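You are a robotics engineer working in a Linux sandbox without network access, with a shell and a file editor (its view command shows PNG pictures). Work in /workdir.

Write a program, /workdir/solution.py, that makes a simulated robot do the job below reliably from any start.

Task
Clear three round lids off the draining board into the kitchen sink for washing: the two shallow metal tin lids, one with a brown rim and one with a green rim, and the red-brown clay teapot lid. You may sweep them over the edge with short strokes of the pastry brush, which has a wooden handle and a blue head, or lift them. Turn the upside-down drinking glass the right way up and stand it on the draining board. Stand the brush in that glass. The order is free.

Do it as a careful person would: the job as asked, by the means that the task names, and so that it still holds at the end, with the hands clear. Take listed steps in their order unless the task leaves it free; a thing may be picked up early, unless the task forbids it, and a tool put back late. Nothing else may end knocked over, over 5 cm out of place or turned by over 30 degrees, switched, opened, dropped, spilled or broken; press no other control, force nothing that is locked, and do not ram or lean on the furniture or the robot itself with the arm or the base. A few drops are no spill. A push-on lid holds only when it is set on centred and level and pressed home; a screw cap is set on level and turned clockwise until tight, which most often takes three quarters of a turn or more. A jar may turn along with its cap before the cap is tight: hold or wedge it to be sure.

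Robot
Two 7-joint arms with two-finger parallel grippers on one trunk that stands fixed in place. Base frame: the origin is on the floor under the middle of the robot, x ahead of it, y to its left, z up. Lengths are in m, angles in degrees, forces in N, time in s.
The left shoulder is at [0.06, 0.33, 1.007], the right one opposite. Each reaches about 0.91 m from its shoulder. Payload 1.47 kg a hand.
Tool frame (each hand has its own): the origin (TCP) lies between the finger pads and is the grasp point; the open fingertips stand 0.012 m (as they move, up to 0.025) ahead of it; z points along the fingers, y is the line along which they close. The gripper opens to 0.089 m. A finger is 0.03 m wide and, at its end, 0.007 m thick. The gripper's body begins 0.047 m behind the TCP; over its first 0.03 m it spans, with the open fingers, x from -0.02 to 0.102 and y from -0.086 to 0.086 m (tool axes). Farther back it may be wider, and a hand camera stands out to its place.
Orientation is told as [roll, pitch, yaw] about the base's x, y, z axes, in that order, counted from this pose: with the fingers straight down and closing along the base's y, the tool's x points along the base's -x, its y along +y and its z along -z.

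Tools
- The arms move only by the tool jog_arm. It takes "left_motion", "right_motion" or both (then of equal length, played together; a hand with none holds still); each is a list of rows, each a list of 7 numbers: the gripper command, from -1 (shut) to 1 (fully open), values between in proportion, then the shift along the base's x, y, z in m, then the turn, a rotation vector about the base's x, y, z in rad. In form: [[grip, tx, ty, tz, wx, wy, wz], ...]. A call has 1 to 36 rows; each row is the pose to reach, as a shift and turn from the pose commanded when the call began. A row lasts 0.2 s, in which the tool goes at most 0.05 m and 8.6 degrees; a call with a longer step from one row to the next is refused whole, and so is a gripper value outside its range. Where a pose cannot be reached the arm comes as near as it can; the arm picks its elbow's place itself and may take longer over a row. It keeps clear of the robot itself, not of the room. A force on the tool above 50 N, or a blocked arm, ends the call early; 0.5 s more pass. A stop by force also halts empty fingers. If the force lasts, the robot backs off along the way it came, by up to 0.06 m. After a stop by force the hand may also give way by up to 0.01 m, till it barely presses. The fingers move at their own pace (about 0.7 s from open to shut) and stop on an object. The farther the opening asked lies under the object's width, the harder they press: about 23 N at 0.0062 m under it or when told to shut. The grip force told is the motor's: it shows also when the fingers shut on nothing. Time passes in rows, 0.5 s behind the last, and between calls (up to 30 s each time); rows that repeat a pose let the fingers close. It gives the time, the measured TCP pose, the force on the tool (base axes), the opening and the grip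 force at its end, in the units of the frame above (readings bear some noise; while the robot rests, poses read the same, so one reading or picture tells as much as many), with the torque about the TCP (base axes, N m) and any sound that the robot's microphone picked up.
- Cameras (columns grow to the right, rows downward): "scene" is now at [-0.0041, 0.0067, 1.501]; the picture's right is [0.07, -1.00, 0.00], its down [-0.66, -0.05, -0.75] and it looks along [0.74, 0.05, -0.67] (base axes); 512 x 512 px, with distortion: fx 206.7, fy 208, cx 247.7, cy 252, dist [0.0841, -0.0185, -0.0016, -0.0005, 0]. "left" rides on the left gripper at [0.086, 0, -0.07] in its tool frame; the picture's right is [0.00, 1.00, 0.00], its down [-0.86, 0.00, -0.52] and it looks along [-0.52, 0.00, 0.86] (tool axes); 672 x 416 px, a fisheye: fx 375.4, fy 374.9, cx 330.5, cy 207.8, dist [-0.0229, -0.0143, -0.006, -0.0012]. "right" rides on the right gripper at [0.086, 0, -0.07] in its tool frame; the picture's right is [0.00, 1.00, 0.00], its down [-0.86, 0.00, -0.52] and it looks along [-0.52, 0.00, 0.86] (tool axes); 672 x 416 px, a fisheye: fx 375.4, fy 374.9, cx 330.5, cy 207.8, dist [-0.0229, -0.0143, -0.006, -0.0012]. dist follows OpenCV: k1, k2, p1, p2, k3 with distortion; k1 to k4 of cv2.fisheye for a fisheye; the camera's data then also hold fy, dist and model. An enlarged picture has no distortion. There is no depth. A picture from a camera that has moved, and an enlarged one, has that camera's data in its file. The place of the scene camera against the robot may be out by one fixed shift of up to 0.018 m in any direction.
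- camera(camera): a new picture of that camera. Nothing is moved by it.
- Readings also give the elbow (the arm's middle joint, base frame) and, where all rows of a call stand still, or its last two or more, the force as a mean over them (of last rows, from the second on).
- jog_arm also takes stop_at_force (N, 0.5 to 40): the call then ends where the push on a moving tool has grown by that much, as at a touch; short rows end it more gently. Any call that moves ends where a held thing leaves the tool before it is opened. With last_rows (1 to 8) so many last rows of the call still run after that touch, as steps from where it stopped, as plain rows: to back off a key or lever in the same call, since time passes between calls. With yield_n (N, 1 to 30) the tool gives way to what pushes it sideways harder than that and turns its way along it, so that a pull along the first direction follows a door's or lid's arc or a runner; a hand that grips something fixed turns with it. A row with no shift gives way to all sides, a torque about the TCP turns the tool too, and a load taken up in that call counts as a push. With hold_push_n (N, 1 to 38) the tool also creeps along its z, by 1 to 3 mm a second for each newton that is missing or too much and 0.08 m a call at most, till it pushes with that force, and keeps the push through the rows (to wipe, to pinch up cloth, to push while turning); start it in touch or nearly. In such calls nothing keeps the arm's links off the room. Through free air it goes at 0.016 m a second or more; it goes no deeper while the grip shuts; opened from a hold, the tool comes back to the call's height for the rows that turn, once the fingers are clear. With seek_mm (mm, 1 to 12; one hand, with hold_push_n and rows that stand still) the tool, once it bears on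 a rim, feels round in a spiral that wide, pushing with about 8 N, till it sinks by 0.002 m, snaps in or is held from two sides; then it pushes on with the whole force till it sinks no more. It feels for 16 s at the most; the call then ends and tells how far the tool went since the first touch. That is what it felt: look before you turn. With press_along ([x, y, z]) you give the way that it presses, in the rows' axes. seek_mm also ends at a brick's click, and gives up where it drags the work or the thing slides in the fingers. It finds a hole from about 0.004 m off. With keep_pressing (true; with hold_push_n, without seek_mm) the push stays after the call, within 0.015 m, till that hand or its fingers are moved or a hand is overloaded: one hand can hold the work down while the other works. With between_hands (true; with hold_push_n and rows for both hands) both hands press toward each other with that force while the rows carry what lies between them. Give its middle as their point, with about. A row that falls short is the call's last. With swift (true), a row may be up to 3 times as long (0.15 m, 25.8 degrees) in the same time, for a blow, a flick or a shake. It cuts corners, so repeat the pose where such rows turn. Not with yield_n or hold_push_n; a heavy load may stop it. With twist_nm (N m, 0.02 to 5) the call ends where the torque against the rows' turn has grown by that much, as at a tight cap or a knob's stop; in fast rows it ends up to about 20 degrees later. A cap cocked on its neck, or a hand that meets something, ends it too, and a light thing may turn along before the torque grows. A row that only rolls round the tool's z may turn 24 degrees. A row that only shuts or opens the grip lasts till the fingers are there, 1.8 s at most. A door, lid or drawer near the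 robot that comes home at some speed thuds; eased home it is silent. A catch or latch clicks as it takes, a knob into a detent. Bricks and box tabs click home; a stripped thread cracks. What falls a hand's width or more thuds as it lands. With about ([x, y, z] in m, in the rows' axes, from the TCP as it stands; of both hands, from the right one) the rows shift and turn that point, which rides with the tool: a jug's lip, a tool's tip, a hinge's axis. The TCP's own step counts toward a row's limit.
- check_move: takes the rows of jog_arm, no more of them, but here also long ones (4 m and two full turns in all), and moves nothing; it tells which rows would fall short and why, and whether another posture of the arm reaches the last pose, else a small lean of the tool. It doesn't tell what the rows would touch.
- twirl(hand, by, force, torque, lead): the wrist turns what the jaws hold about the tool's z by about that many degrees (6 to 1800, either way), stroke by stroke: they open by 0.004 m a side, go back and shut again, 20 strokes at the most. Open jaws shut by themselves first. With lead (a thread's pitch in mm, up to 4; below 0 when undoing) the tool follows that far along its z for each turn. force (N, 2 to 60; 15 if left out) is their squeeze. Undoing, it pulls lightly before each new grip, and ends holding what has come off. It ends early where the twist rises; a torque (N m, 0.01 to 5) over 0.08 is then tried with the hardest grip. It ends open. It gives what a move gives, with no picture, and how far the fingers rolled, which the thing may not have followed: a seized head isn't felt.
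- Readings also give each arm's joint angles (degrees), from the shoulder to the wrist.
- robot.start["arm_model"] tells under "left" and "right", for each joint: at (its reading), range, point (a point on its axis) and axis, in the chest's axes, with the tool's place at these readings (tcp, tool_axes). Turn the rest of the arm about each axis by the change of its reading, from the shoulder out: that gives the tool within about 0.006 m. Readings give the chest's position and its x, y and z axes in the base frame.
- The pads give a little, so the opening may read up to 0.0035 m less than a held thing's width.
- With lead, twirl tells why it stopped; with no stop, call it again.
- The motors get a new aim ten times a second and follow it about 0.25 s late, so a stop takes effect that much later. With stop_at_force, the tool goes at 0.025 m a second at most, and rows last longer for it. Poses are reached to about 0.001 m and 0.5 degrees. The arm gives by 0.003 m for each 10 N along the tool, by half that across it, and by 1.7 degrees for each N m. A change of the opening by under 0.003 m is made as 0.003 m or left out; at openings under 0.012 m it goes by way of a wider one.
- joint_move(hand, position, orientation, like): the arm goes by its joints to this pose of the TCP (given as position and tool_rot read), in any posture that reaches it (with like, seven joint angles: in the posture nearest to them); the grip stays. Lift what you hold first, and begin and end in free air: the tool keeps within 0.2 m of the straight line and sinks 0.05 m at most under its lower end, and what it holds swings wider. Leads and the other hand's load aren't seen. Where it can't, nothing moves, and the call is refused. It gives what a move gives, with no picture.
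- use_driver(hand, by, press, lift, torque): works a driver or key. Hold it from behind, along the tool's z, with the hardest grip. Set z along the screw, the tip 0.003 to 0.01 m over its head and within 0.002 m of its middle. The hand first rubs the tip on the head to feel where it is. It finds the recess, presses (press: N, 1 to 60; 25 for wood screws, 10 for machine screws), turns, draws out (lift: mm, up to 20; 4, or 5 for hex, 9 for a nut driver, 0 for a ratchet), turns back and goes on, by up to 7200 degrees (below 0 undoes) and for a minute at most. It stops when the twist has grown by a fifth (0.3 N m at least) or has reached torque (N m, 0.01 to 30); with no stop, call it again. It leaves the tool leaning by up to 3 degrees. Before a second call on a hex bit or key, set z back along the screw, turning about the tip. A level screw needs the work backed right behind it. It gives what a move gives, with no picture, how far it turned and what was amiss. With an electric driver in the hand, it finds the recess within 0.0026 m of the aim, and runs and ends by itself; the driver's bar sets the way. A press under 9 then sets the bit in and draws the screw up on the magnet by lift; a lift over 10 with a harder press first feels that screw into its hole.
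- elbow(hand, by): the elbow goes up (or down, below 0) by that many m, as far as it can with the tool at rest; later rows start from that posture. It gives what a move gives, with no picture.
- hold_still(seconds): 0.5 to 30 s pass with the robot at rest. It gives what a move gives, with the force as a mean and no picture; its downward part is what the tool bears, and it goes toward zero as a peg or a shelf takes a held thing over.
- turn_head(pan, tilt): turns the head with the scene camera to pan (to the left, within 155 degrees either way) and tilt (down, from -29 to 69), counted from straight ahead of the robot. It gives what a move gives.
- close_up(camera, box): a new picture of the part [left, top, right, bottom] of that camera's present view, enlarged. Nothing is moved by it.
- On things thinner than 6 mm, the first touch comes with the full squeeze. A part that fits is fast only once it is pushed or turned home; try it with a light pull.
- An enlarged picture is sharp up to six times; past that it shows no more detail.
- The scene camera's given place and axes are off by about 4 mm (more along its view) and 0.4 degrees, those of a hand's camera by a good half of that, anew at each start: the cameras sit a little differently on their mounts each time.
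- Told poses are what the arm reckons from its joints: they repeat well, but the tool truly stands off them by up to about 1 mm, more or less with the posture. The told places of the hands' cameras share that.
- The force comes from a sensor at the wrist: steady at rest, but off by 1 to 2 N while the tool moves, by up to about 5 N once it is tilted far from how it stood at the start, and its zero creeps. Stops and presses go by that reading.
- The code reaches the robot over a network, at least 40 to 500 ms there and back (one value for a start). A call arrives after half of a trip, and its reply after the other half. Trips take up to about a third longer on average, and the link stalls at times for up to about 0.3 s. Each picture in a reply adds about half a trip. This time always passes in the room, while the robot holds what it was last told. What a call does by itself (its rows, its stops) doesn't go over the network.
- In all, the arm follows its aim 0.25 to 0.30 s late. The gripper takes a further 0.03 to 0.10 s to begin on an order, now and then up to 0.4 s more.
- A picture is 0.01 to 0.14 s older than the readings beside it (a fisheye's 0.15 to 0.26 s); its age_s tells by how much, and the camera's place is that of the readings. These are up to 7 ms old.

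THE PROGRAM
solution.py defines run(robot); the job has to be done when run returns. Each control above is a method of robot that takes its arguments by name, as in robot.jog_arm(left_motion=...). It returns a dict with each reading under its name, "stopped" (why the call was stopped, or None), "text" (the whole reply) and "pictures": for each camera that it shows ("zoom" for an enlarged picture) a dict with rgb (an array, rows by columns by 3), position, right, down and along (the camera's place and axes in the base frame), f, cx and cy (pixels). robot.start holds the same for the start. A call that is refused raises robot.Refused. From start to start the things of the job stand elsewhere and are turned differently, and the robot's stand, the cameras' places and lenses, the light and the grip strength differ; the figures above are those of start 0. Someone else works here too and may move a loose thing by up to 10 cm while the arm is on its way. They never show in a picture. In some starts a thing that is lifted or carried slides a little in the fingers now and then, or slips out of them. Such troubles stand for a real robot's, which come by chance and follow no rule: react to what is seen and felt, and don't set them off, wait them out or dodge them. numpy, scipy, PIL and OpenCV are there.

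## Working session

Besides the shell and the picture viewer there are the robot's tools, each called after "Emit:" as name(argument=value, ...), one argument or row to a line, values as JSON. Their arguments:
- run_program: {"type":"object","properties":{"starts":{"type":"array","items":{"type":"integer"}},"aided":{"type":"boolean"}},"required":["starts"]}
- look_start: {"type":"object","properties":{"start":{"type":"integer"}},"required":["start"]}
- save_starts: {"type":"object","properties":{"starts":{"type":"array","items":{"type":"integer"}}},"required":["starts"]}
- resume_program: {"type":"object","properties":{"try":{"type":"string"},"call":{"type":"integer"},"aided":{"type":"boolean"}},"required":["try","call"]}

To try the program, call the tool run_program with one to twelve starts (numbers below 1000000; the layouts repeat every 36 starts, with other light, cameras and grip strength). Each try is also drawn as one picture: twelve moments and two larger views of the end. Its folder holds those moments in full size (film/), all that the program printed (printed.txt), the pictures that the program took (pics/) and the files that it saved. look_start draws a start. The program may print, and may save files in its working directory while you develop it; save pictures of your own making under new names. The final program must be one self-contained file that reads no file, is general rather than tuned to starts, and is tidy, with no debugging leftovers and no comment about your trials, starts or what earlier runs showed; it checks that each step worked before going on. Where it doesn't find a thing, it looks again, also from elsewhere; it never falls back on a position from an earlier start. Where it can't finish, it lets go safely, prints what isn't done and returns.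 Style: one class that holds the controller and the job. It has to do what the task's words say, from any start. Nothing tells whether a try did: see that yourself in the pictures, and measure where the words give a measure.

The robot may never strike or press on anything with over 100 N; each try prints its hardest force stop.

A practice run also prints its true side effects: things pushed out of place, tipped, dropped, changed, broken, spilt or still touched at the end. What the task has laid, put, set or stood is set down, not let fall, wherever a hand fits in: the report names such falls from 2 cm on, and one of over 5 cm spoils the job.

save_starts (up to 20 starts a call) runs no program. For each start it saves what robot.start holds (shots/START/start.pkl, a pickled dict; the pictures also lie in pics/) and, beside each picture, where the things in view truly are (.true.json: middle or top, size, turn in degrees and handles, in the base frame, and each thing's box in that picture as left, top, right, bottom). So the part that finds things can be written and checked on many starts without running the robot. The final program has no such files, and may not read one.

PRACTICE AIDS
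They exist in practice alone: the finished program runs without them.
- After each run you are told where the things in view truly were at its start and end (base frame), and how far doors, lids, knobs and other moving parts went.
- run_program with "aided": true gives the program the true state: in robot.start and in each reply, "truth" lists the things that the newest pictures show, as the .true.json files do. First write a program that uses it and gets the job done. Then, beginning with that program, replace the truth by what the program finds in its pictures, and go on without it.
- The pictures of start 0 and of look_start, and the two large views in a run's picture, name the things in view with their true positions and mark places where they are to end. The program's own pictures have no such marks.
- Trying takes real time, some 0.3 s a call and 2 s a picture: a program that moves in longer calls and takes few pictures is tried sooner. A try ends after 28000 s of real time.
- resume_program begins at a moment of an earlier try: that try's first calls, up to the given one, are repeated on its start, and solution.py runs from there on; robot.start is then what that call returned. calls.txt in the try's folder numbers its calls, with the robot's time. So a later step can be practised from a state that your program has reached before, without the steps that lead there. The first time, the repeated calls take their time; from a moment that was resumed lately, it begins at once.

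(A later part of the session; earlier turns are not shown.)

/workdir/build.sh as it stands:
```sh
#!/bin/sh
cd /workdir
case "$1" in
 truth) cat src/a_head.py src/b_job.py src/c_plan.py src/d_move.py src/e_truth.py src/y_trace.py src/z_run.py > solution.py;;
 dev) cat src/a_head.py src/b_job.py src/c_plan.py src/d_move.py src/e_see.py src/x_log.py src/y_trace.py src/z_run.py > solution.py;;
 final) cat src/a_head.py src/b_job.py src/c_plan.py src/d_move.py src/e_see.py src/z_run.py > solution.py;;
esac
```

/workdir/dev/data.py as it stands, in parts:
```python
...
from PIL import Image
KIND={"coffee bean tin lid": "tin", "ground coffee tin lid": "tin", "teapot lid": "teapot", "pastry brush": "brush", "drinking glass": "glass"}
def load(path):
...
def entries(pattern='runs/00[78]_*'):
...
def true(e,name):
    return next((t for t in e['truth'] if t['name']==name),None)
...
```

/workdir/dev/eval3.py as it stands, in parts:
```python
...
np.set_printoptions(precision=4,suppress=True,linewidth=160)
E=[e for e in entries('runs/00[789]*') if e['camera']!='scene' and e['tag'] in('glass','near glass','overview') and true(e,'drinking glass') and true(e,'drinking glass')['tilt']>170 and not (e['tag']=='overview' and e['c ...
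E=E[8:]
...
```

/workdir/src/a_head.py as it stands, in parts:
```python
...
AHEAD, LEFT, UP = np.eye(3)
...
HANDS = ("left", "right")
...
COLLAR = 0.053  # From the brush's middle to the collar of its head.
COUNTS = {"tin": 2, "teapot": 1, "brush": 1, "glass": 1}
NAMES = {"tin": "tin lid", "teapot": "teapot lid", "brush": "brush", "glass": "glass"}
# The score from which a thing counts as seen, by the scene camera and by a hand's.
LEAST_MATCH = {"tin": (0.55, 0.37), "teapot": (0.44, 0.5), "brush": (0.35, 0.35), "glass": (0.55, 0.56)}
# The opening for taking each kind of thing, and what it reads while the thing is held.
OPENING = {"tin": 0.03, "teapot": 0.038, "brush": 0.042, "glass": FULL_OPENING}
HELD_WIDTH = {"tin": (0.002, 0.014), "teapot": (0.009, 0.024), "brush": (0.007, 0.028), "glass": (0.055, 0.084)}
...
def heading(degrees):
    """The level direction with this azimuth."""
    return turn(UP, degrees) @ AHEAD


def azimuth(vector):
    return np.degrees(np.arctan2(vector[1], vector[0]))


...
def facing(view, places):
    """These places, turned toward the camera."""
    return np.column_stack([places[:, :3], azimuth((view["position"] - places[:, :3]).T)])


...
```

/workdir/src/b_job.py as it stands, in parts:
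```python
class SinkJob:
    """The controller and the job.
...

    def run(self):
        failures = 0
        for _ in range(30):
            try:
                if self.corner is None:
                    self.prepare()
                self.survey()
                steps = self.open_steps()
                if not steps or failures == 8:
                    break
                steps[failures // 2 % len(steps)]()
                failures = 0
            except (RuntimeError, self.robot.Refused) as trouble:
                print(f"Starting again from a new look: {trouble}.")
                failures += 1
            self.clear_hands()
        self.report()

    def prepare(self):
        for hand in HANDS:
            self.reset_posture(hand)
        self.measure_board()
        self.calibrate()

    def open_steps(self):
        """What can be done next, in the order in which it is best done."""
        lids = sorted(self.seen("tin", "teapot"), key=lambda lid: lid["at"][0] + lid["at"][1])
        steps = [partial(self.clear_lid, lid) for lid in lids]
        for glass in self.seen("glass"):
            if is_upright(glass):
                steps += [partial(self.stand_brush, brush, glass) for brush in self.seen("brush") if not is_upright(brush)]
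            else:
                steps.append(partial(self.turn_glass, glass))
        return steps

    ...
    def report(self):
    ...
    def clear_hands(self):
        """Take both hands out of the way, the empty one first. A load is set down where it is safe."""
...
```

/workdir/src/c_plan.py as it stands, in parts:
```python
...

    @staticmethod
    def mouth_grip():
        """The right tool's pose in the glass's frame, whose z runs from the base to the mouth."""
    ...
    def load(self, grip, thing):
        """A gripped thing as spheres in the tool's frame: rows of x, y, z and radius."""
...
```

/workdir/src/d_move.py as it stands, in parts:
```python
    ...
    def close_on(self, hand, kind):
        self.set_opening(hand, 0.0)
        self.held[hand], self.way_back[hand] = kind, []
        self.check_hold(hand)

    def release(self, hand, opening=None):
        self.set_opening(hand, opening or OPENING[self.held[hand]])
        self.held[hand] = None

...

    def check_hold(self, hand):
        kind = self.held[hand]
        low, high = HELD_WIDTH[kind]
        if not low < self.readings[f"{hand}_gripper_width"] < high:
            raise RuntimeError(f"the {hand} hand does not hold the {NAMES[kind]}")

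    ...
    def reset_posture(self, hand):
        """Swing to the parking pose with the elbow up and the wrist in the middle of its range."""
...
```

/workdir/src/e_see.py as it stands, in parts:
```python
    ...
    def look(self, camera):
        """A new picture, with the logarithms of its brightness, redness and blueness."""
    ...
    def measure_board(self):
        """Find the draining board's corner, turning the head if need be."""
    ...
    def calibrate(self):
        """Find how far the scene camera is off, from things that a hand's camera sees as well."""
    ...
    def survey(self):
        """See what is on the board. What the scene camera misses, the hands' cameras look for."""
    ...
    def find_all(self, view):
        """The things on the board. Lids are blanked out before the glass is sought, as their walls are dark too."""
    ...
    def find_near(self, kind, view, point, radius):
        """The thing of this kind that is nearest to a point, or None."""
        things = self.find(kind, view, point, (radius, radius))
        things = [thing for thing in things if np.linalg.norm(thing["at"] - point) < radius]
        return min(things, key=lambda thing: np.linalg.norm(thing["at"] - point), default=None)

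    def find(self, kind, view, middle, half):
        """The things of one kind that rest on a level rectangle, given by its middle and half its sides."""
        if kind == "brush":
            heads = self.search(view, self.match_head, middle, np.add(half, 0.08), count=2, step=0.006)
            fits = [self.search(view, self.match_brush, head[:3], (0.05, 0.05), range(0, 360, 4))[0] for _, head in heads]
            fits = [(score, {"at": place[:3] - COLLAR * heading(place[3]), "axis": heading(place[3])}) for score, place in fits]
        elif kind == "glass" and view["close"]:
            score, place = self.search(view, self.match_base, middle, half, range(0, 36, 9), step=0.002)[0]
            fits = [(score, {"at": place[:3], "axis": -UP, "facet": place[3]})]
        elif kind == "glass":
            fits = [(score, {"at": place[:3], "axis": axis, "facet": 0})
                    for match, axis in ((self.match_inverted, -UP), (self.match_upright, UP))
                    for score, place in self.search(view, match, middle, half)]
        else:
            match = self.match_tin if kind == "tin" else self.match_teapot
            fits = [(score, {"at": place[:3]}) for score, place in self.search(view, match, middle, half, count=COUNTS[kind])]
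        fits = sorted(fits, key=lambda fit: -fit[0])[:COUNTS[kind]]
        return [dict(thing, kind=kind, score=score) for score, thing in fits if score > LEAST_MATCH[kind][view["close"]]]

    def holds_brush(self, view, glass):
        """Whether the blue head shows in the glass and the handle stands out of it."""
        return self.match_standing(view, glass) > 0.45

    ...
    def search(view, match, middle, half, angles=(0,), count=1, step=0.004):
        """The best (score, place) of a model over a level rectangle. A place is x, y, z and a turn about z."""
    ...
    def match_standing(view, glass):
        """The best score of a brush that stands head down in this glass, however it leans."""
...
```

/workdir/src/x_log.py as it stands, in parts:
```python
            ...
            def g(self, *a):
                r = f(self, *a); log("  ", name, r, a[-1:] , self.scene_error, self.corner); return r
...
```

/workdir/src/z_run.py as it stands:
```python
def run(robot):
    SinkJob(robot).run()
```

```bash
cd /workdir && python3 - <<'EOF'
s=open('src/b_job.py').read()
a=s.index('    def run(self):');b=s.index('    def open_steps')
s=s[:a]+'''    def run(self):
        try:
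            for hand in HANDS:
                self.reset_posture(hand)
            self.measure_board()
            self.calibrate()
        except (RuntimeError, self.robot.Refused) as trouble:
            print(f"Nothing is done: {trouble}.")
            return
        failures = 0
        for _ in range(30):
            try:
                self.survey()
                steps = self.open_steps()
                if not steps or failures >= 8:
                    break
                steps[failures // 2 % len(steps)]()
                failures = 0
            except (RuntimeError, self.robot.Refused) as trouble:
                print(f"Starting again from a new look: {trouble}.")
                failures += 1
            self.clear_hands()
        self.report()

'''+s[b:]
open('src/b_job.py','w').write(s)
s=open('src/d_move.py').read()
s=s.replace('''        self.held[hand], self.way_back[hand] = kind, []
        self.check_hold(hand)
''','''        self.held[hand], self.way_back[hand] = kind, []
        if not self.holds(hand):
            self.release(hand)
            raise RuntimeError(f"the {hand} hand missed the {NAMES[kind]}")
''')
a=s.index('    def check_hold');b=s.index('    @staticmethod\n    def park_pose')
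s=s[:a]+'''    def holds(self, hand):
        low, high = HELD_WIDTH[self.held[hand]]
        return low < self.readings[f"{hand}_gripper_width"] < high

    def check_hold(self, hand):
        if not self.holds(hand):
            raise RuntimeError(f"the {hand} hand no longer holds the {NAMES[self.held[hand]]}")

'''+s[b:]
open('src/d_move.py','w').write(s)
EOF
cat > dev/fake.py <<'EOF'
import sys,types,pickle;sys.path[:0]=['/workdir/dev','/workdir/tmp']
import subprocess;subprocess.run('cd /workdir && cat src/a_head.py src/b_job.py src/c_plan.py src/d_move.py src/e_see.py src/z_run.py > tmp/clean.py',shell=True)
import clean as S, numpy as np
from data import *
np.set_printoptions(precision=4,suppress=True,linewidth=160)
START=pickle.load(open('/workdir/shots/0/start.pkl','rb'))
def job(edge=-.05):
    j=S.SinkJob(types.SimpleNamespace(start=START));j.corner=np.array([.517,edge,.852]);return j
def view(j,e):
    p=load(e['path']);f=lambda **k:{'pictures':{'zoom':p,'left':p,'right':p}};j.robot.close_up=j.robot.camera=f
    return j.look(e['camera'])
EOF
cat > dev/eval4.py <<'EOF'
from fake import *
import time
E=entries('runs/00[789]*');shift={};R={};S.LEAST_MATCH={k:(.1,.1) if k in('brush','glass') else v for k,v in S.LEAST_MATCH.items()}
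def add(k,*v): R.setdefault(k,[]).append(v)
for e in E:
    if e['camera']!='scene' or not e['truth']: continue
    j=job(e['edge']);key=(e['run'][9:],e['i'])
    if e['i']==0:
        v=view(j,e);A=[];b=[]
        for th in j.find_all(v):
            if th['kind'] not in('tin','teapot'): continue
            q=th['at'];t=min((t for t in e['truth'] if 'lid' in t['name']),key=lambda t:np.linalg.norm(t['centre'][:2]-q[:2]));d=(q-v['position'])/(v['position'][2]-q[2])
            A+=[[1,0,d[0]],[0,1,d[1]]];b+=list(t['centre'][:2]-q[:2])
        shift[e['run']]=np.linalg.lstsq(np.array(A+[[0,0,.25]]),np.array(b+[0]),rcond=None)[0]
        j.scene_error=shift[e['run']];sc,c=j.search(view(j,e),j.match_board,np.array([.52,-.05,.85]),(.15,.15),step=.003)[0];add('board',key,sc,*(c[:2]-(.517,e['edge'])))
    j.scene_error=shift[e['run']];v=view(j,e);g=true(e,'drinking glass');b=true(e,'pastry brush')
    if e['tag']!='survey':
        f=j.find_near('glass',v,np.array([*g['centre'][:2],.852]),.13);add('aim glass',key,f['score'],*(f['at'][:2]-g['centre'][:2]),f['axis'][2]);continue
    T=j.find_all(v)
    for kind in('tin','teapot'):
        tr=[t for t in e['truth'] if KIND.get(t['name'])==kind and t['centre'][2]>.8];fo=[t for t in T if t['kind']==kind]
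        if len(tr)!=len(fo): print('COUNT',key,kind,len(tr),[(t['at'],t['score']) for t in fo])
        else:
            for t in fo: add(kind,key,t['score'],*min((t['at'][:2]-u['centre'][:2] for u in tr),key=np.linalg.norm))
    f=[t for t in T if t['kind']=='glass'][0];st='inv' if g['tilt']>170 else 'up' if g['tilt']<10 else 'lying'
    add('glass '+st,key,f['score'],*(f['at'][:2]-g['centre'][:2]),f['axis'][2])
    for m in(j.match_inverted,j.match_upright):
        F=j.search(v,m,j.corner+(.24,.213,0),(.215,.203),count=3);o=[x for x in F if np.linalg.norm(x[1][:2]-g['centre'][:2])>.08]
        if o: add('neg '+m.__name__,key,o[0][0])
        if st!='lying' and (st=='inv')!=(m==j.match_inverted): add('cross '+m.__name__,key,F[0][0])
    if st=='up': add('standing' if b['tilt']>30 else 'not standing',key,j.match_standing(v,f))
    if b and b['tilt']<10:
        f=[t for t in T if t['kind']=='brush'][0];add('brush',key,f.get('score',0),*(f['at'][:2]-b['centre'][:2]),(S.azimuth(f['axis'])-b['yaw']+180)%360-180)
    elif b: add('brush neg(standing)',key,j.find('brush',v,j.corner+(.24,.213,0),(.27,.28))[0]['score'])
for k,r in sorted(R.items()):
    a=np.array([x[1:] for x in r],float);print(k,len(r),'mean',a.mean(0),'min',a.min(0),r[a[:,0].argmin()][0],'max',a.max(0),r[a[:,0].argmax()][0])
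EOF
cd dev && time python3 eval4.py
```

```text
COUNT ('17', 16) teapot 1 []
COUNT ('18', 13) teapot 1 []
aim glass 30 mean [0.8987 0.002  0.0003 1.    ] min [ 0.8781 -0.001  -0.0015  1.    ] ('11', 18) max [0.9181 0.0035 0.0015 1.    ] ('5', 16)
board 21 mean [ 0.5842 -0.0017  0.0017] min [ 0.4877 -0.0045 -0.0035] ('5', 0) max [0.8448 0.0026 0.0109] ('20', 0)
brush 118 mean [ 0.7106  0.0034  0.002  -1.8092] min [   0.       -0.1305   -0.0145 -176.    ] ('17', 16) max [0.8293 0.011  0.0067 3.48  ] ('12', 3)
brush neg(standing) 15 mean [0.4395] min [0.302] ('6', 21) max [0.5554] ('1', 21)
cross match_inverted 36 mean [0.5959] min [0.4632] ('3', 23) max [0.6722] ('6', 16)
cross match_upright 93 mean [0.4869] min [0.4151] ('18', 10) max [0.5803] ('11', 6)
glass inv 93 mean [ 0.7296  0.0041  0.0038 -1.    ] min [ 0.65    0.0005  0.     -1.    ] ('0', 0) max [ 0.9044  0.007   0.0065 -1.    ] ('17', 13)
glass lying 4 mean [ 0.4695 -0.0314  0.2649  1.    ] min [ 0.4104 -0.223   0.2365  1.    ] ('20', 16) max [0.5203 0.057  0.3205 1.    ] ('16', 16)
glass up 36 mean [0.9045 0.0019 0.0003 1.    ] min [ 0.8862 -0.001  -0.003   1.    ] ('12', 19) max [0.9254 0.0035 0.0025 1.    ] ('13', 21)
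neg match_inverted 111 mean [0.2898] min [0.2226] ('14', 16) max [0.4014] ('11', 12)
neg match_upright 133 mean [0.4223] min [0.3203] ('12', 19) max [0.5803] ('11', 6)
not standing 21 mean [0.093] min [0.0489] ('5', 14) max [0.1728] ('1', 14)
standing 15 mean [0.8408] min [0.8078] ('12', 19) max [0.9041] ('7', 19)
teapot 67 mean [ 0.6497 -0.0004 -0.0004] min [ 0.5315 -0.002  -0.0015] ('20', 0) max [0.7896 0.001  0.001 ] ('12', 8)
tin 114 mean [0.9061 0.0002 0.0004] min [ 0.7224 -0.0015 -0.001 ] ('4', 0) max [0.9952 0.002  0.0015] ('0', 0)
real	1m25.591s
user	1m25.062s
sys	0m5.482s
```

```bash
cd /workdir && python3 - <<'EOF'
s=open('src/e_see.py').read()
a=s.index('    def find(self, kind');b=s.index('    def holds_brush')
s=s[:a]+'''    def find(self, kind, view, middle, half):
        """The things of one kind that rest on a level rectangle, given by its middle and half its sides."""
        def fits(model, count=1, **grid):
            found = self.search(view, getattr(self, f"match_{model}"), middle, half, count=count, **grid)
            return [(score, place) for score, place in found if score > LEAST_MATCH[model][view["close"]]]

        if kind == "brush":
            heads = self.search(view, self.match_head, middle, np.add(half, 0.08), count=2, step=0.006)
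            score, place = max((self.search(view, self.match_brush, head, (0.05, 0.05), range(0, 360, 4))[0] for _, head in heads),
                               key=lambda fit: fit[0])
            axis = heading(place[3])
            return [{"kind": kind, "at": place[:3] - COLLAR * axis, "axis": axis, "score": score}] * int(score > LEAST_MATCH[kind][view["close"]])
        if kind == "glass" and view["close"]:
            return [{"kind": kind, "at": place[:3], "axis": -UP, "facet": place[3], "score": score}
                    for score, place in fits("base", angles=range(0, 36, 9), step=0.002)]
        if kind == "glass":
            return ([{"kind": kind, "at": place[:3], "axis": UP, "score": score} for score, place in fits("upright")]
                    or [{"kind": kind, "at": place[:3], "axis": -UP, "facet": 0, "score": score} for score, place in fits("inverted")])
        return [{"kind": kind, "at": place[:3], "score": score} for score, place in fits(kind, COUNTS[kind])]

'''+s[b:]
open('src/e_see.py','w').write(s)
s=open('src/a_head.py').read()
a=s.index('LEAST_MATCH =');b=s.index('# The opening for')
s=s[:a]+'''LEAST_MATCH = {"tin": (0.55, 0.37), "teapot": (0.43, 0.5), "brush": (0.43, 0.4),
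               "upright": (0.72, 0.72), "inverted": (0.52, 0.52), "base": (0.56, 0.56)}
'''+s[b:]
open('src/a_head.py','w').write(s)
EOF
./build.sh dev
```

```text
(no output)
```

Emit:
run_program(
  starts=[21,22,23],
  aided=true,
)

```text
start 21: the program crashed; ended at 212 s after 109 calls; force stops 0; side effects: none; picture: runs/010_start21/film.png
truly, at the start (base frame, m): coffee bean tin lid middle [0.586, 0.052, 0.858], turned 148.0 degrees; kitchen sink middle [0.775, -0.27, 0.746], turned -90.0 degrees; ground coffee tin lid middle [0.66, 0.209, 0.858], turned 57.0 degrees; teapot lid middle [0.714, 0.031, 0.867], turned -85.0 degrees; drinking glass middle [0.83, 0.255, 0.902], turned -90.0 degrees; draining board top [0.66, 0.13, 0.852], turned -90.0 degrees; pastry brush middle [0.752, 0.382, 0.857], turned 29.0 degrees
truly, at the end (base frame, m): coffee bean tin lid middle [0.721, -0.389, 0.689], turned 101.0 degrees; kitchen sink middle [0.775, -0.27, 0.746], turned -90.0 degrees; ground coffee tin lid middle [0.723, -0.156, 0.689], turned 13.0 degrees; teapot lid middle [0.718, -0.274, 0.698], turned -110.0 degrees; drinking glass middle [0.656, 0.131, 0.902], turned 129.0 degrees; draining board top [0.66, 0.13, 0.852], turned -90.0 degrees; pastry brush middle [0.752, 0.382, 0.857], turned 29.0 degrees; microwave door middle [0.631, -0.822, 1.046], turned to 0.0 degrees (shut 0.0, open 95.0); gas stove knob middle [0.59, 0.512, 0.736], turned to 0.0 degrees (shut 0.0, open 150.0)
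truly, parts that move: gas stove knob turns from 0 (shut) to 150 (open) degrees: 0 at the start, 0 to 0 on the way, 0 at the end; microwave door turns from 0 (shut) to 95 (open) degrees: 0 at the start, 0 to 0 on the way, 0 at the end; sink unit cutlery drawer slides from 0 (shut) to 389 (open) mm: 0 at the start, 0 to 0 on the way, 0 at the end; sink unit cupboard left door turns from 0 (shut) to 100 (open) degrees: 0 at the start, 0 to 0 on the way, 0 at the end; cold water tap turns from 0 (shut) to 120 (open) degrees: 0 at the start, 0 to 0 on the way, 0 at the end; hot water tap turns from 0 (shut) to 120 (open) degrees: 0 at the start, 0 to 0 on the way, 0 at the end; sink unit cupboard right door turns from 0 (shut) to 100 (open) degrees: 0 at the start, 0 to 0 on the way, 0 at the end; gas cock turns from 0 (shut) to 90 (open) degrees: 0 at the start, 0 to 0 on the way, 0 at the end
Traceback (most recent call last):
  File "solution.py", line 1050, in run
    SinkJob(robot).run()
    ~~~~~~~~~~~~~~~~~~^^
  File "solution.py", line 189, in run
    steps[failures // 2 % len(steps)]()
    ~~~~~~~~~~~~~~~~~~~~~~~~~~~~~~~~~^^
  File "solution.py", line 261, in stand_brush
    hand, grip, way, into_glass = self.take(brush, partial(self.plan_brush, glass=glass))
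                                  ~~~~~~~~~^^^^^^^^^^^^^^^^^^^^^^^^^^^^^^^^^^^^^^^^^^^^^^
  File "solution.py", line 289, in take
    hand, grip, way, final = planner(thing)
                             ~~~~~~~^^^^^^^
TypeError: _wrap.<locals>.mk.<locals>.g() got an unexpected keyword argument 'glass'

start 22: the program crashed; ended at 199 s after 91 calls; force stops 0; side effects: none; picture: runs/010_start22/film.png
truly, at the start (base frame, m): coffee bean tin lid middle [0.556, -0.037, 0.858], turned 84.0 degrees; kitchen sink middle [0.775, -0.37, 0.746], turned -90.0 degrees; ground coffee tin lid middle [0.622, 0.131, 0.858], turned -51.0 degrees; teapot lid middle [0.708, -0.034, 0.867], turned 83.0 degrees; drinking glass middle [0.83, 0.155, 0.902], turned -90.0 degrees; draining board top [0.66, 0.03, 0.852], turned -90.0 degrees; pastry brush middle [0.784, 0.31, 0.856], turned -178.0 degrees
truly, at the end (base frame, m): coffee bean tin lid middle [0.725, -0.487, 0.689], turned 40.0 degrees; kitchen sink middle [0.775, -0.37, 0.746], turned -90.0 degrees; ground coffee tin lid middle [0.717, -0.268, 0.689], turned -16.0 degrees; teapot lid middle [0.725, -0.372, 0.698], turned 98.0 degrees; drinking glass middle [0.658, 0.033, 0.902], turned 120.0 degrees; draining board top [0.66, 0.03, 0.852], turned -90.0 degrees; pastry brush middle [0.784, 0.31, 0.856], turned -178.0 degrees; kettle lid middle [0.658, 0.719, 0.905], turned to -0.0 degrees (shut 0.0, open 82.0); gas stove knob middle [0.59, 0.412, 0.736], turned to 0.0 degrees (shut 0.0, open 150.0); frying pan middle [0.71, 0.495, 0.843], turned 170.0 degrees
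truly, parts that move: kettle lid turns from 0 (shut) to 82 (open) degrees: -0 at the start, -0 to -0 on the way, -0 at the end; gas stove knob turns from 0 (shut) to 150 (open) degrees: 0 at the start, 0 to 0 on the way, 0 at the end; sink unit cutlery drawer slides from 0 (shut) to 389 (open) mm: 0 at the start, 0 to 0 on the way, 0 at the end; sink unit cupboard left door turns from 0 (shut) to 100 (open) degrees: 0 at the start, 0 to 0 on the way, 0 at the end; cold water tap turns from 0 (shut) to 120 (open) degrees: 0 at the start, 0 to 0 on the way, 0 at the end; microwave door turns from 0 (shut) to 95 (open) degrees: 0 at the start, 0 to 0 on the way, 0 at the end; hot water tap turns from 0 (shut) to 120 (open) degrees: 0 at the start, 0 to 0 on the way, 0 at the end; sink unit cupboard right door turns from 0 (shut) to 100 (open) degrees: 0 at the start, 0 to 0 on the way, 0 at the end
Traceback (most recent call last):
  File "solution.py", line 1050, in run
    SinkJob(robot).run()
    ~~~~~~~~~~~~~~~~~~^^
  File "solution.py", line 189, in run
    steps[failures // 2 % len(steps)]()
    ~~~~~~~~~~~~~~~~~~~~~~~~~~~~~~~~~^^
  File "solution.py", line 261, in stand_brush
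    hand, grip, way, into_glass = self.take(brush, partial(self.plan_brush, glass=glass))
                                  ~~~~~~~~~^^^^^^^^^^^^^^^^^^^^^^^^^^^^^^^^^^^^^^^^^^^^^^
  File "solution.py", line 289, in take
    hand, grip, way, final = planner(thing)
                             ~~~~~~~^^^^^^^
TypeError: _wrap.<locals>.mk.<locals>.g() got an unexpected keyword argument 'glass'

start 23: the program crashed; ended at 241 s after 119 calls; force stops 0; side effects: none; picture: runs/010_start23/film.png
truly, at the start (base frame, m): coffee bean tin lid middle [0.624, 0.037, 0.858], turned -75.0 degrees; kitchen sink middle [0.775, -0.32, 0.746], turned -90.0 degrees; ground coffee tin lid middle [0.571, 0.181, 0.858], turned 90.0 degrees; teapot lid middle [0.75, 0.09, 0.867], turned -110.0 degrees; drinking glass middle [0.83, 0.205, 0.902], turned -90.0 degrees; draining board top [0.66, 0.08, 0.852], turned -90.0 degrees; pastry brush middle [0.635, 0.346, 0.857], turned -166.0 degrees
truly, at the end (base frame, m): coffee bean tin lid middle [0.721, -0.425, 0.689], turned -121.0 degrees; kitchen sink middle [0.775, -0.32, 0.746], turned -90.0 degrees; ground coffee tin lid middle [0.709, -0.298, 0.689], turned 24.0 degrees; teapot lid middle [0.721, -0.195, 0.698], turned -137.0 degrees; drinking glass middle [0.655, 0.095, 0.902], turned 127.0 degrees; draining board top [0.66, 0.08, 0.852], turned -90.0 degrees; pastry brush middle [0.635, 0.346, 0.857], turned -166.0 degrees; gas stove knob middle [0.59, 0.462, 0.736], turned to 0.0 degrees (shut 0.0, open 150.0); kettle lid middle [0.658, 0.769, 0.905], turned to -0.0 degrees (shut 0.0, open 82.0); frying pan middle [0.71, 0.545, 0.843], turned 170.0 degrees
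truly, parts that move: gas stove knob turns from 0 (shut) to 150 (open) degrees: 0 at the start, 0 to 0 on the way, 0 at the end; kettle lid turns from 0 (shut) to 82 (open) degrees: -0 at the start, -0 to -0 on the way, -0 at the end; sink unit cutlery drawer slides from 0 (shut) to 389 (open) mm: 0 at the start, 0 to 0 on the way, 0 at the end; cold water tap turns from 0 (shut) to 120 (open) degrees: 0 at the start, 0 to 0 on the way, 0 at the end; microwave door turns from 0 (shut) to 95 (open) degrees: 0 at the start, 0 to 0 on the way, 0 at the end; hot water tap turns from 0 (shut) to 120 (open) degrees: 0 at the start, 0 to 0 on the way, 0 at the end; sink unit cupboard right door turns from 0 (shut) to 100 (open) degrees: 0 at the start, 0 to 0 on the way, 0 at the end; sink unit cupboard left door turns from 0 (shut) to 100 (open) degrees: 0 at the start, 0 to 0 on the way, 0 at the end
Starting again from a new look: the right hand missed the teapot lid.
Traceback (most recent call last):
  File "solution.py", line 1050, in run
    SinkJob(robot).run()
    ~~~~~~~~~~~~~~~~~~^^
  File "solution.py", line 189, in run
    steps[failures // 2 % len(steps)]()
    ~~~~~~~~~~~~~~~~~~~~~~~~~~~~~~~~~^^
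  File "solution.py", line 261, in stand_brush
    hand, grip, way, into_glass = self.take(brush, partial(self.plan_brush, glass=glass))
                                  ~~~~~~~~~^^^^^^^^^^^^^^^^^^^^^^^^^^^^^^^^^^^^^^^^^^^^^^
  File "solution.py", line 289, in take
    hand, grip, way, final = planner(thing)
                             ~~~~~~~^^^^^^^
TypeError: _wrap.<locals>.mk.<locals>.g() got an unexpected keyword argument 'glass'
```

```bash
cd /workdir && cat build.sh && wc -l src/* && cat src/y_trace.py && cat src/x_log.py
```

```text
#!/bin/sh
cd /workdir
case "$1" in
 truth) cat src/a_head.py src/b_job.py src/c_plan.py src/d_move.py src/e_truth.py src/y_trace.py src/z_run.py > solution.py;;
 dev) cat src/a_head.py src/b_job.py src/c_plan.py src/d_move.py src/e_see.py src/x_log.py src/y_trace.py src/z_run.py > solution.py;;
 final) cat src/a_head.py src/b_job.py src/c_plan.py src/d_move.py src/e_see.py src/z_run.py > solution.py;;
esac
  149 src/a_head.py
  201 src/b_job.py
  282 src/c_plan.py
  101 src/d_move.py
  254 src/e_see.py
   58 src/e_truth.py
   35 src/x_log.py
   26 src/y_trace.py
   66 src/z_collect.py
    2 src/z_run.py
 1174 total


def _wrap():
    import time, builtins
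    np.set_printoptions(precision=4, suppress=True, linewidth=170)
    out = open("trace.txt", "a")
    def log(*a):
        builtins.print(*a, file=out); out.flush()
    def both(*a):
        builtins.print(*a); log(*a)
    globals()["log"] = log; globals()["print"] = both
    jog = SinkJob.jog
    def traced(self, hand, start, poses, **o):
        r = jog(self, hand, start, poses, **o); s = self.readings
        extra = [x for x in s["text"].split("\n") if x.split(":")[0] not in s and not x.startswith("stopped")]
        log(f"  {s['time_s']:6.1f} {hand[0]} n{len(poses)} {s[hand+'_position']} {s[hand+'_tool_rot']} F{s[hand+'_wrist_force']} T{s[hand+'_ft_torque']} w{s[hand+'_gripper_width']} q{[round(v) for v in s[hand+'_joint angles']]}", (r or "")[:150].replace("the force on the tool changed by as much as was asked; the commanded pose now lies on the row's line, as far", "TOUCH"), extra or "", s.get("sound") or "")
        return r
    SinkJob.jog = traced
    for name in ("plan_lid", "plan_glass", "plan_brush"):
        def mk(f, name=name):
            def g(self, thing, *a):
                t = time.time(); r = f(self, thing, *a)
                log(name, thing["kind"], thing["at"], r[0], "lean", r[1].get("lean"), "final", r[3], "napp", len(r[1]["approach"]), "nway", len(r[2]), "%.1fs" % (time.time() - t)); return r
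            return g
        setattr(SinkJob, name, mk(getattr(SinkJob, name)))
_wrap()


def _log_pictures():
    import json, inspect
    LOG = []
    look = SinkJob.look
    def logged(self, camera):
        robot = self.robot; got = {}
        class Spy:
            def close_up(_, **k): got["r"] = robot.close_up(**k); return got["r"]
            def camera(_, **k): got["r"] = robot.camera(**k); return got["r"]
        self.robot = Spy()
        try: view = look(self, camera)
        finally: self.robot = robot
        LOG.append({"camera": camera, "tag": inspect.stack()[1].function, "truth": got["r"].get("truth", []), "error": self.scene_error.tolist(),
                    "corner": None if self.corner is None else self.corner.tolist(), "found": [],
                    "readings": {k: v for k, v in self.readings.items() if k.startswith(("left_", "right_", "time"))}})
        json.dump(LOG, open("log.json", "w"))
        return view
    SinkJob.look = logged
    find = SinkJob.find
    def found(self, kind, view, middle, half):
        r = find(self, kind, view, middle, half)
        LOG[-1]["found"] += [{k: np.asarray(v).tolist() for k, v in t.items()} for t in r]
        json.dump(LOG, open("log.json", "w"))
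        log("   see", len(LOG) - 1, LOG[-1]["camera"], kind, [(t["at"].round(3).tolist(), t.get("axis", np.zeros(1)).round(2).tolist(), round(float(t["score"]), 2)) for t in r])
        return r
    SinkJob.find = found
    for name in ("tip_in_hand", "calibrate"):
        def mk(f, name=name):
            def g(self, *a):
                r = f(self, *a); log("  ", name, r, a[-1:] , self.scene_error, self.corner); return r
            return g
        setattr(SinkJob, name, mk(getattr(SinkJob, name)))
_log_pictures()
```

```bash
cd /workdir && cat src/a_head.py src/b_job.py
```

```text
"""Put three lids in the sink, turn the glass upright and stand the brush in it.

The robot works in rounds. Each round it looks at the draining board, takes the next
thing that is not where it belongs, and looks again afterwards. So a thing that was
moved or has slipped is simply found anew. Lengths are in m and angles in degrees.
"""
import itertools
from functools import partial

import cv2
import numpy as np
from scipy.spatial.transform import Rotation

AHEAD, LEFT, UP = np.eye(3)
FINGERS_DOWN = np.diag([-1.0, 1.0, -1.0])
HANDS = ("left", "right")
FULL_OPENING = 0.089
CAMERA_PLACE, CAMERA_AXIS = np.array([0.086, 0, -0.07]), np.array([-0.52, 0, 0.86])
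PARK = {"left": np.array([0.43, 0.46, 1.13]), "right": np.array([0.43, -0.46, 1.13])}

# The sink unit's size. Where it stands is measured.
COUNTER_HEIGHT, RIB_HEIGHT, BOARD_DEPTH, BOARD_WIDTH = 0.85, 0.002, 0.488, 0.426
SINK_LEDGE, SINK_LENGTH, SINK_WIDTH, SINK_DEPTH = 0.072, 0.372, 0.544, 0.169
SINK_BACK = SINK_LEDGE + SINK_LENGTH
# Boxes to keep clear of, each a lower and an upper corner, from the board's front corner by the sink.
FURNITURE = np.array([
    [(0, 0, -1), (1, BOARD_WIDTH, 0)],  # draining board
    [(0, -1, -1), (SINK_LEDGE, 0, 0)],  # the sink's front
    [(0, -1, -1), (1, 0, -SINK_DEPTH)],  # its floor
    [(0, -1, -1), (1, -SINK_WIDTH, 0.02)],  # its far side
    [(SINK_BACK, -1, -1), (1, 0, 0)],  # its back
    [(BOARD_DEPTH - 0.003, -1, -1), (1, 1, 0.11)],  # splashback
    [(SINK_BACK - 0.01, -1, 0.26), (1, 1, 1)],  # wall rack
    [(0.29, -0.5, 0.2), (1, -0.17, 1)],  # tap
    [(-0.04, BOARD_WIDTH + 0.05, -1), (1, 1, 0.035)],  # frying pan
    [(0, BOARD_WIDTH + 0.3, -1), (1, 1.5, 0.2)],  # kettle and cooker
])

# The things' sizes.
TIN_RADIUS, TIN_HEIGHT, TIN_FLOOR = 0.0425, 0.012, 0.0035
TEAPOT_RADIUS, TEAPOT_HEIGHT, TEAPOT_DOME = 0.039, 0.03, 0.0155
GLASS_HEIGHT, GLASS_FLOOR, GLASS_BASE, GLASS_MOUTH, GLASS_FACETS = 0.1, 0.012, 0.0325, 0.041, 10
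BRUSH_LENGTH, BRUSH_HEIGHT, HEAD_LENGTH, HEAD_WIDTH, HANDLE_WIDTH = 0.206, 0.011, 0.056, 0.036, 0.018
COLLAR = 0.053  # From the brush's middle to the collar of its head.

COUNTS = {"tin": 2, "teapot": 1, "brush": 1, "glass": 1}
NAMES = {"tin": "tin lid", "teapot": "teapot lid", "brush": "brush", "glass": "glass"}
# The score from which a thing counts as seen, by the scene camera and by a hand's.
LEAST_MATCH = {"tin": (0.55, 0.37), "teapot": (0.43, 0.5), "brush": (0.43, 0.4),
               "upright": (0.72, 0.72), "inverted": (0.52, 0.52), "base": (0.56, 0.56)}
# The opening for taking each kind of thing, and what it reads while the thing is held.
OPENING = {"tin": 0.03, "teapot": 0.038, "brush": 0.042, "glass": FULL_OPENING}
HELD_WIDTH = {"tin": (0.002, 0.014), "teapot": (0.009, 0.024), "brush": (0.007, 0.028), "glass": (0.055, 0.084)}


def unit(vector):
    return np.asarray(vector, float) / np.linalg.norm(vector)


def turn(axis, degrees):
    """The matrix of a turn about an axis."""
    return cv2.Rodrigues(unit(axis) * np.radians(degrees))[0]


def turn_vector(start, end):
    """The rotation vector that leads from one orientation to another."""
    return Rotation.from_matrix(end @ start.T).as_rotvec()


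def heading(degrees):
    """The level direction with this azimuth."""
    return turn(UP, degrees) @ AHEAD


def azimuth(vector):
    return np.degrees(np.arctan2(vector[1], vector[0]))


def frame(z, x):
    """The axes with this z and an x as near to the given one as can be."""
    z = unit(z)
    x = unit(x - z * (x @ z))
    return np.column_stack([x, np.cross(z, x), z])


def pointing(bearing, lean):
    """A tool that leans from straight down toward a bearing, its camera on that side."""
    return turn(UP, bearing) @ turn(LEFT, -lean) @ frame(-UP, AHEAD)


def between(start, end, shares):
    """Poses at these shares of the straight way from one pose to another."""
    spin = turn_vector(start[1], end[1])
    return [(start[0] + s * (end[0] - start[0]), cv2.Rodrigues(s * spin)[0] @ start[1]) for s in shares]


def shifted(pose, shift):
    return pose[0] + shift, pose[1]


def tip_length(opening):
    """How far the fingertips stand ahead of the TCP."""
    return np.interp(opening, [0.0, 0.03, 0.05, 0.07, 0.089], [0.025, 0.025, 0.023, 0.019, 0.0125])


def is_upright(thing):
    return "axis" in thing and thing["axis"][2] > 0.5


def arc(radius, height, angles=np.arange(0, 360, 9)):
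    """Points round the z axis."""
    angles = np.radians(angles)
    return np.column_stack([radius * np.cos(angles), radius * np.sin(angles), np.full(len(angles), height)])


def placed(places, points):
    """A model's points at each of these places (x, y, z and a turn about z)."""
    cos, sin = np.cos(np.radians(places[:, 3:])), np.sin(np.radians(places[:, 3:]))
    x, y, z = points.T
    return places[:, None, :3] + np.stack(np.broadcast_arrays(cos * x - sin * y, sin * x + cos * y, z), -1)


def facing(view, places):
    """These places, turned toward the camera."""
    return np.column_stack([places[:, :3], azimuth((view["position"] - places[:, :3]).T)])


def project(view, points):
    """The columns and rows at which a picture shows these points."""
    local = (points - view["position"]).astype(np.float32) @ np.float32([view["right"], view["down"], view["along"]]).T
    x, y, depth = np.moveaxis(local, -1, 0)
    scale = 1 / np.maximum(depth, 1e-3)
    if view.get("model") == "fisheye":
        aside = np.hypot(x, y) + 1e-9
        angle = np.minimum(np.arctan2(aside, depth), 1.3)
        scale = angle * np.polyval(np.float32([*view["dist"][::-1], 1]), angle ** 2) / aside
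    return x * scale * view["f"] + view["cx"], y * scale * view.get("fy", view["f"]) + view["cy"]


def sample(view, channel, points):
    """A channel's values at rows of points; not a number outside the picture."""
    return cv2.remap(view[channel], *project(view, points), cv2.INTER_LINEAR, borderValue=np.nan)


def agreement(contrasts, clear):
    """The mean of each row of contrasts, where those well over a clear one count as 1."""
    return np.nan_to_num(np.tanh(contrasts / clear)).mean(1)


class SinkJob:
    """The controller and the job.

    A pose is (position, axes). A thing is a dict with its "kind" and the point "at" which
    it rests; the brush and the glass also have an "axis", toward the head or the mouth.
    A step that goes wrong raises RuntimeError, and the next round starts from a new look.
    """

    def __init__(self, robot):
        self.robot = robot
        self.readings = dict(robot.start)
        self.arms = {hand: self.arm_model(hand) for hand in HANDS}
        self.opening = {hand: FULL_OPENING for hand in HANDS}
        self.held = {hand: None for hand in HANDS}
        self.way_back = {hand: [] for hand in HANDS}  # To where the load can be set down.
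        self.scene_box = None
        self.scene_error = np.zeros(3)
        self.corner = None  # The board's front corner on the sink's side.
        self.things = []
        self.in_sink = []

    # ---------------------------------------------------------------- the job

    def run(self):
        try:
            for hand in HANDS:
                self.reset_posture(hand)
            self.measure_board()
            self.calibrate()
        except (RuntimeError, self.robot.Refused) as trouble:
            print(f"Nothing is done: {trouble}.")
            return
        failures = 0
        for _ in range(30):
            try:
                self.survey()
                steps = self.open_steps()
                if not steps or failures >= 8:
                    break
                steps[failures // 2 % len(steps)]()
                failures = 0
            except (RuntimeError, self.robot.Refused) as trouble:
                print(f"Starting again from a new look: {trouble}.")
                failures += 1
            self.clear_hands()
        self.report()

    def open_steps(self):
        """What can be done next, in the order in which it is best done."""
        lids = sorted(self.seen("tin", "teapot"), key=lambda lid: lid["at"][0] + lid["at"][1])
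        steps = [partial(self.clear_lid, lid) for lid in lids]
        for glass in self.seen("glass"):
            if is_upright(glass):
                steps += [partial(self.stand_brush, brush, glass) for brush in self.seen("brush") if not is_upright(brush)]
            else:
                steps.append(partial(self.turn_glass, glass))
        return steps

    def seen(self, *kinds):
        return [thing for thing in self.things if thing["kind"] in kinds]

    def report(self):
        undone = [f"a {NAMES[kind]} was not found" for kind in self.missing()]
        undone += [f"a {NAMES[lid['kind']]} is still on the board" for lid in self.seen("tin", "teapot")]
        undone += ["the glass is not upright" for glass in self.seen("glass") if not is_upright(glass)]
        undone += ["the brush is not in the glass" for brush in self.seen("brush") if not is_upright(brush)]
        if undone:
            print(f"Not done: {'; '.join(undone)}.")
        else:
            print("Done: the lids are in the sink and the brush stands in the upright glass.")

    def clear_lid(self, lid):
        """Lift a lid into the sink or, if it lies too far off for that, nearer to the sink."""
        hand, grip, way, into_sink = self.take(lid, self.plan_lid)
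        self.carry(hand, way)
        self.set_down(hand)
        if into_sink:
            found = self.find_near(lid["kind"], self.look(hand), self.load_position(grip, lid, way[-1]), 0.05)
            if found is None:
                raise RuntimeError(f"the {NAMES[lid['kind']]} is not seen in the sink")
            self.in_sink.append(found)

    def turn_glass(self, glass):
        """The left hand takes the glass by its base and hands it, mouth first, to the right."""
        _, grip, way, _ = self.take(glass, self.plan_glass)
        self.carry("left", way[:-1])
        self.carry("left", way[-1:], spin=4)
        axes = self.pose("left")[1] @ grip["tool_in_glass"][1].T
        base = self.pose("left")[0] - axes @ grip["tool_in_glass"][0]
        offset, tool = self.mouth_grip()
        mouth = base + axes @ offset, axes @ tool
        self.set_opening("right", FULL_OPENING)
        self.glide("right", shifted(mouth, -0.09 * mouth[1][:, 2]))
        self.glide("right", shifted(mouth, -0.045 * mouth[1][:, 2]))
        self.check_hold("left")
        if self.feel("right", mouth, 4, step=0.004) > 0.02:
            raise RuntimeError("the right hand met the glass too early")
        self.close_on("right", "glass")
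        spot = self.glass_spot()
        over_spot = spot + (offset[2] + 0.035) * UP, pointing(self.bearing("right", spot), 25)
        self.way_back["right"] = [over_spot]
        self.release("left")
        self.back_off("left", 0.08)
        self.check_hold("right")
        self.glide("left", self.park_pose("left"))
        self.glide("right", over_spot, step=0.03, spin=4)
        self.set_down("right")
        self.look("right")

    def stand_brush(self, brush, glass):
        """Stand the brush head down in the glass, or first lay it where that can be done from."""
        hand, grip, way, into_glass = self.take(brush, partial(self.plan_brush, glass=glass))
        self.carry(hand, way, spin=5)
        if not into_glass:
            self.set_down(hand)
            return
        view = self.look("scene")
        glass = self.find_near("glass", view, glass["at"], 0.13)
        if glass is None or not is_upright(glass):
            raise RuntimeError("the upright glass is not seen under the brush")
        middle, along = (grip["pose"][1].T @ vector for vector in (brush["at"] + BRUSH_HEIGHT / 2 * UP - grip["pose"][0], brush["axis"]))
        grip_point = middle - (middle @ along) * along
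        tip = self.tip_in_hand(view, hand, grip_point, middle + BRUSH_LENGTH / 2 * along)
        axes = self.pose(hand)[1]
        away = heading(azimuth(axes[:, 2]))
        bottom = glass["at"] + GLASS_FLOOR * UP - 0.004 * away - axes @ tip, axes
        self.carry(hand, [shifted(bottom, (GLASS_HEIGHT + 0.005) * UP)])
        short = self.feel(hand, shifted(bottom, -0.015 * UP), 3, step=0.004)
        if not 0 < short < 0.04:
            raise RuntimeError("the brush did not meet the glass's floor")
        pivot = self.pose(hand)[0] + axes @ tip + 0.005 * UP
        leaning = turn(np.cross(UP, away), 14) @ axes
        self.feel(hand, (pivot - leaning @ tip, leaning), 4, step=0.004)
        self.release(hand, 0.06)
        self.glide(hand, shifted(self.pose(hand), -0.07 * away + 0.02 * UP), step=0.02)

    def take(self, thing, planner):
        """Go to a thing, look at it from close by until it is where it was thought, and grip it."""
        kind = thing["kind"]
        hand, grip, way, final = planner(thing)
        for _ in range(4):
            self.set_opening(hand, OPENING[kind])
            for pose in grip["approach"]:
                self.glide(hand, pose)
            found = self.find_near(kind, self.look(hand), thing["at"], 0.12)
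            if found is None:
                raise RuntimeError(f"the {NAMES[kind]} is not seen from close by")
            moved = np.linalg.norm(found["at"] - thing["at"])
            thing.update(found)
            last_hand, last_pose = hand, grip["pose"]
            hand, grip, way, final = planner(thing)
            if hand != last_hand:
                self.park(last_hand)
            elif moved < 0.012 and np.linalg.norm(turn_vector(last_pose[1], grip["pose"][1])) < 0.35:
                break
        else:
            raise RuntimeError(f"the {NAMES[kind]} does not stay in one place")
        if kind == "glass":
            self.glide(hand, shifted(grip["pose"], -0.075 * grip["pose"][1][:, 2]), step=0.02)
            short = self.feel(hand, grip["pose"], 4, step=0.005)
        else:
            self.glide(hand, shifted(grip["pose"], 0.03 * UP), step=0.02)
            short = self.feel(hand, shifted(grip["pose"], -0.004 * UP), 3, step=0.003) - 0.004
        if short > 0.005:
            raise RuntimeError(f"the fingers met something above the {NAMES[kind]}")
        if kind != "glass":
            self.glide(hand, shifted(self.pose(hand), grip["ease"] * UP))
        self.close_on(hand, kind)
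        self.things = [other for other in self.things if other is not thing]
        return hand, grip, way, final

    def carry(self, hand, way, spin=7):
        for pose in way:
            self.glide(hand, pose, step=0.03, spin=spin)
            self.way_back[hand].insert(0, pose)
            self.check_hold(hand)

    def set_down(self, hand):
        """Lower what the hand holds until it bears on something, let go and draw back."""
        if not self.feel(hand, shifted(self.pose(hand), -0.07 * UP), 3.5):
            raise RuntimeError("nothing was felt to set the load on")
        kind = self.held[hand]
        self.release(hand)
        if kind == "glass":
            self.back_off(hand, 0.06)
        self.glide(hand, shifted(self.pose(hand), 0.07 * UP), step=0.025)

    def clear_hands(self):
        """Take both hands out of the way, the empty one first. A load is set down where it is safe."""
        for hand in sorted(HANDS, key=self.is_loaded):
            try:
                if self.is_loaded(hand):
                    for pose in self.way_back[hand]:
                        self.move(hand, pose, 0.03, 5, True)
                    self.move(hand, shifted(self.pose(hand), -0.1 * UP), 0.003, 2, False, stop_at_force=3.5)
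                if self.held[hand]:
                    self.release(hand)
                self.park(hand)
            except self.robot.Refused as refusal:
                print(f"The {hand} hand could not be cleared: {refusal}")
```

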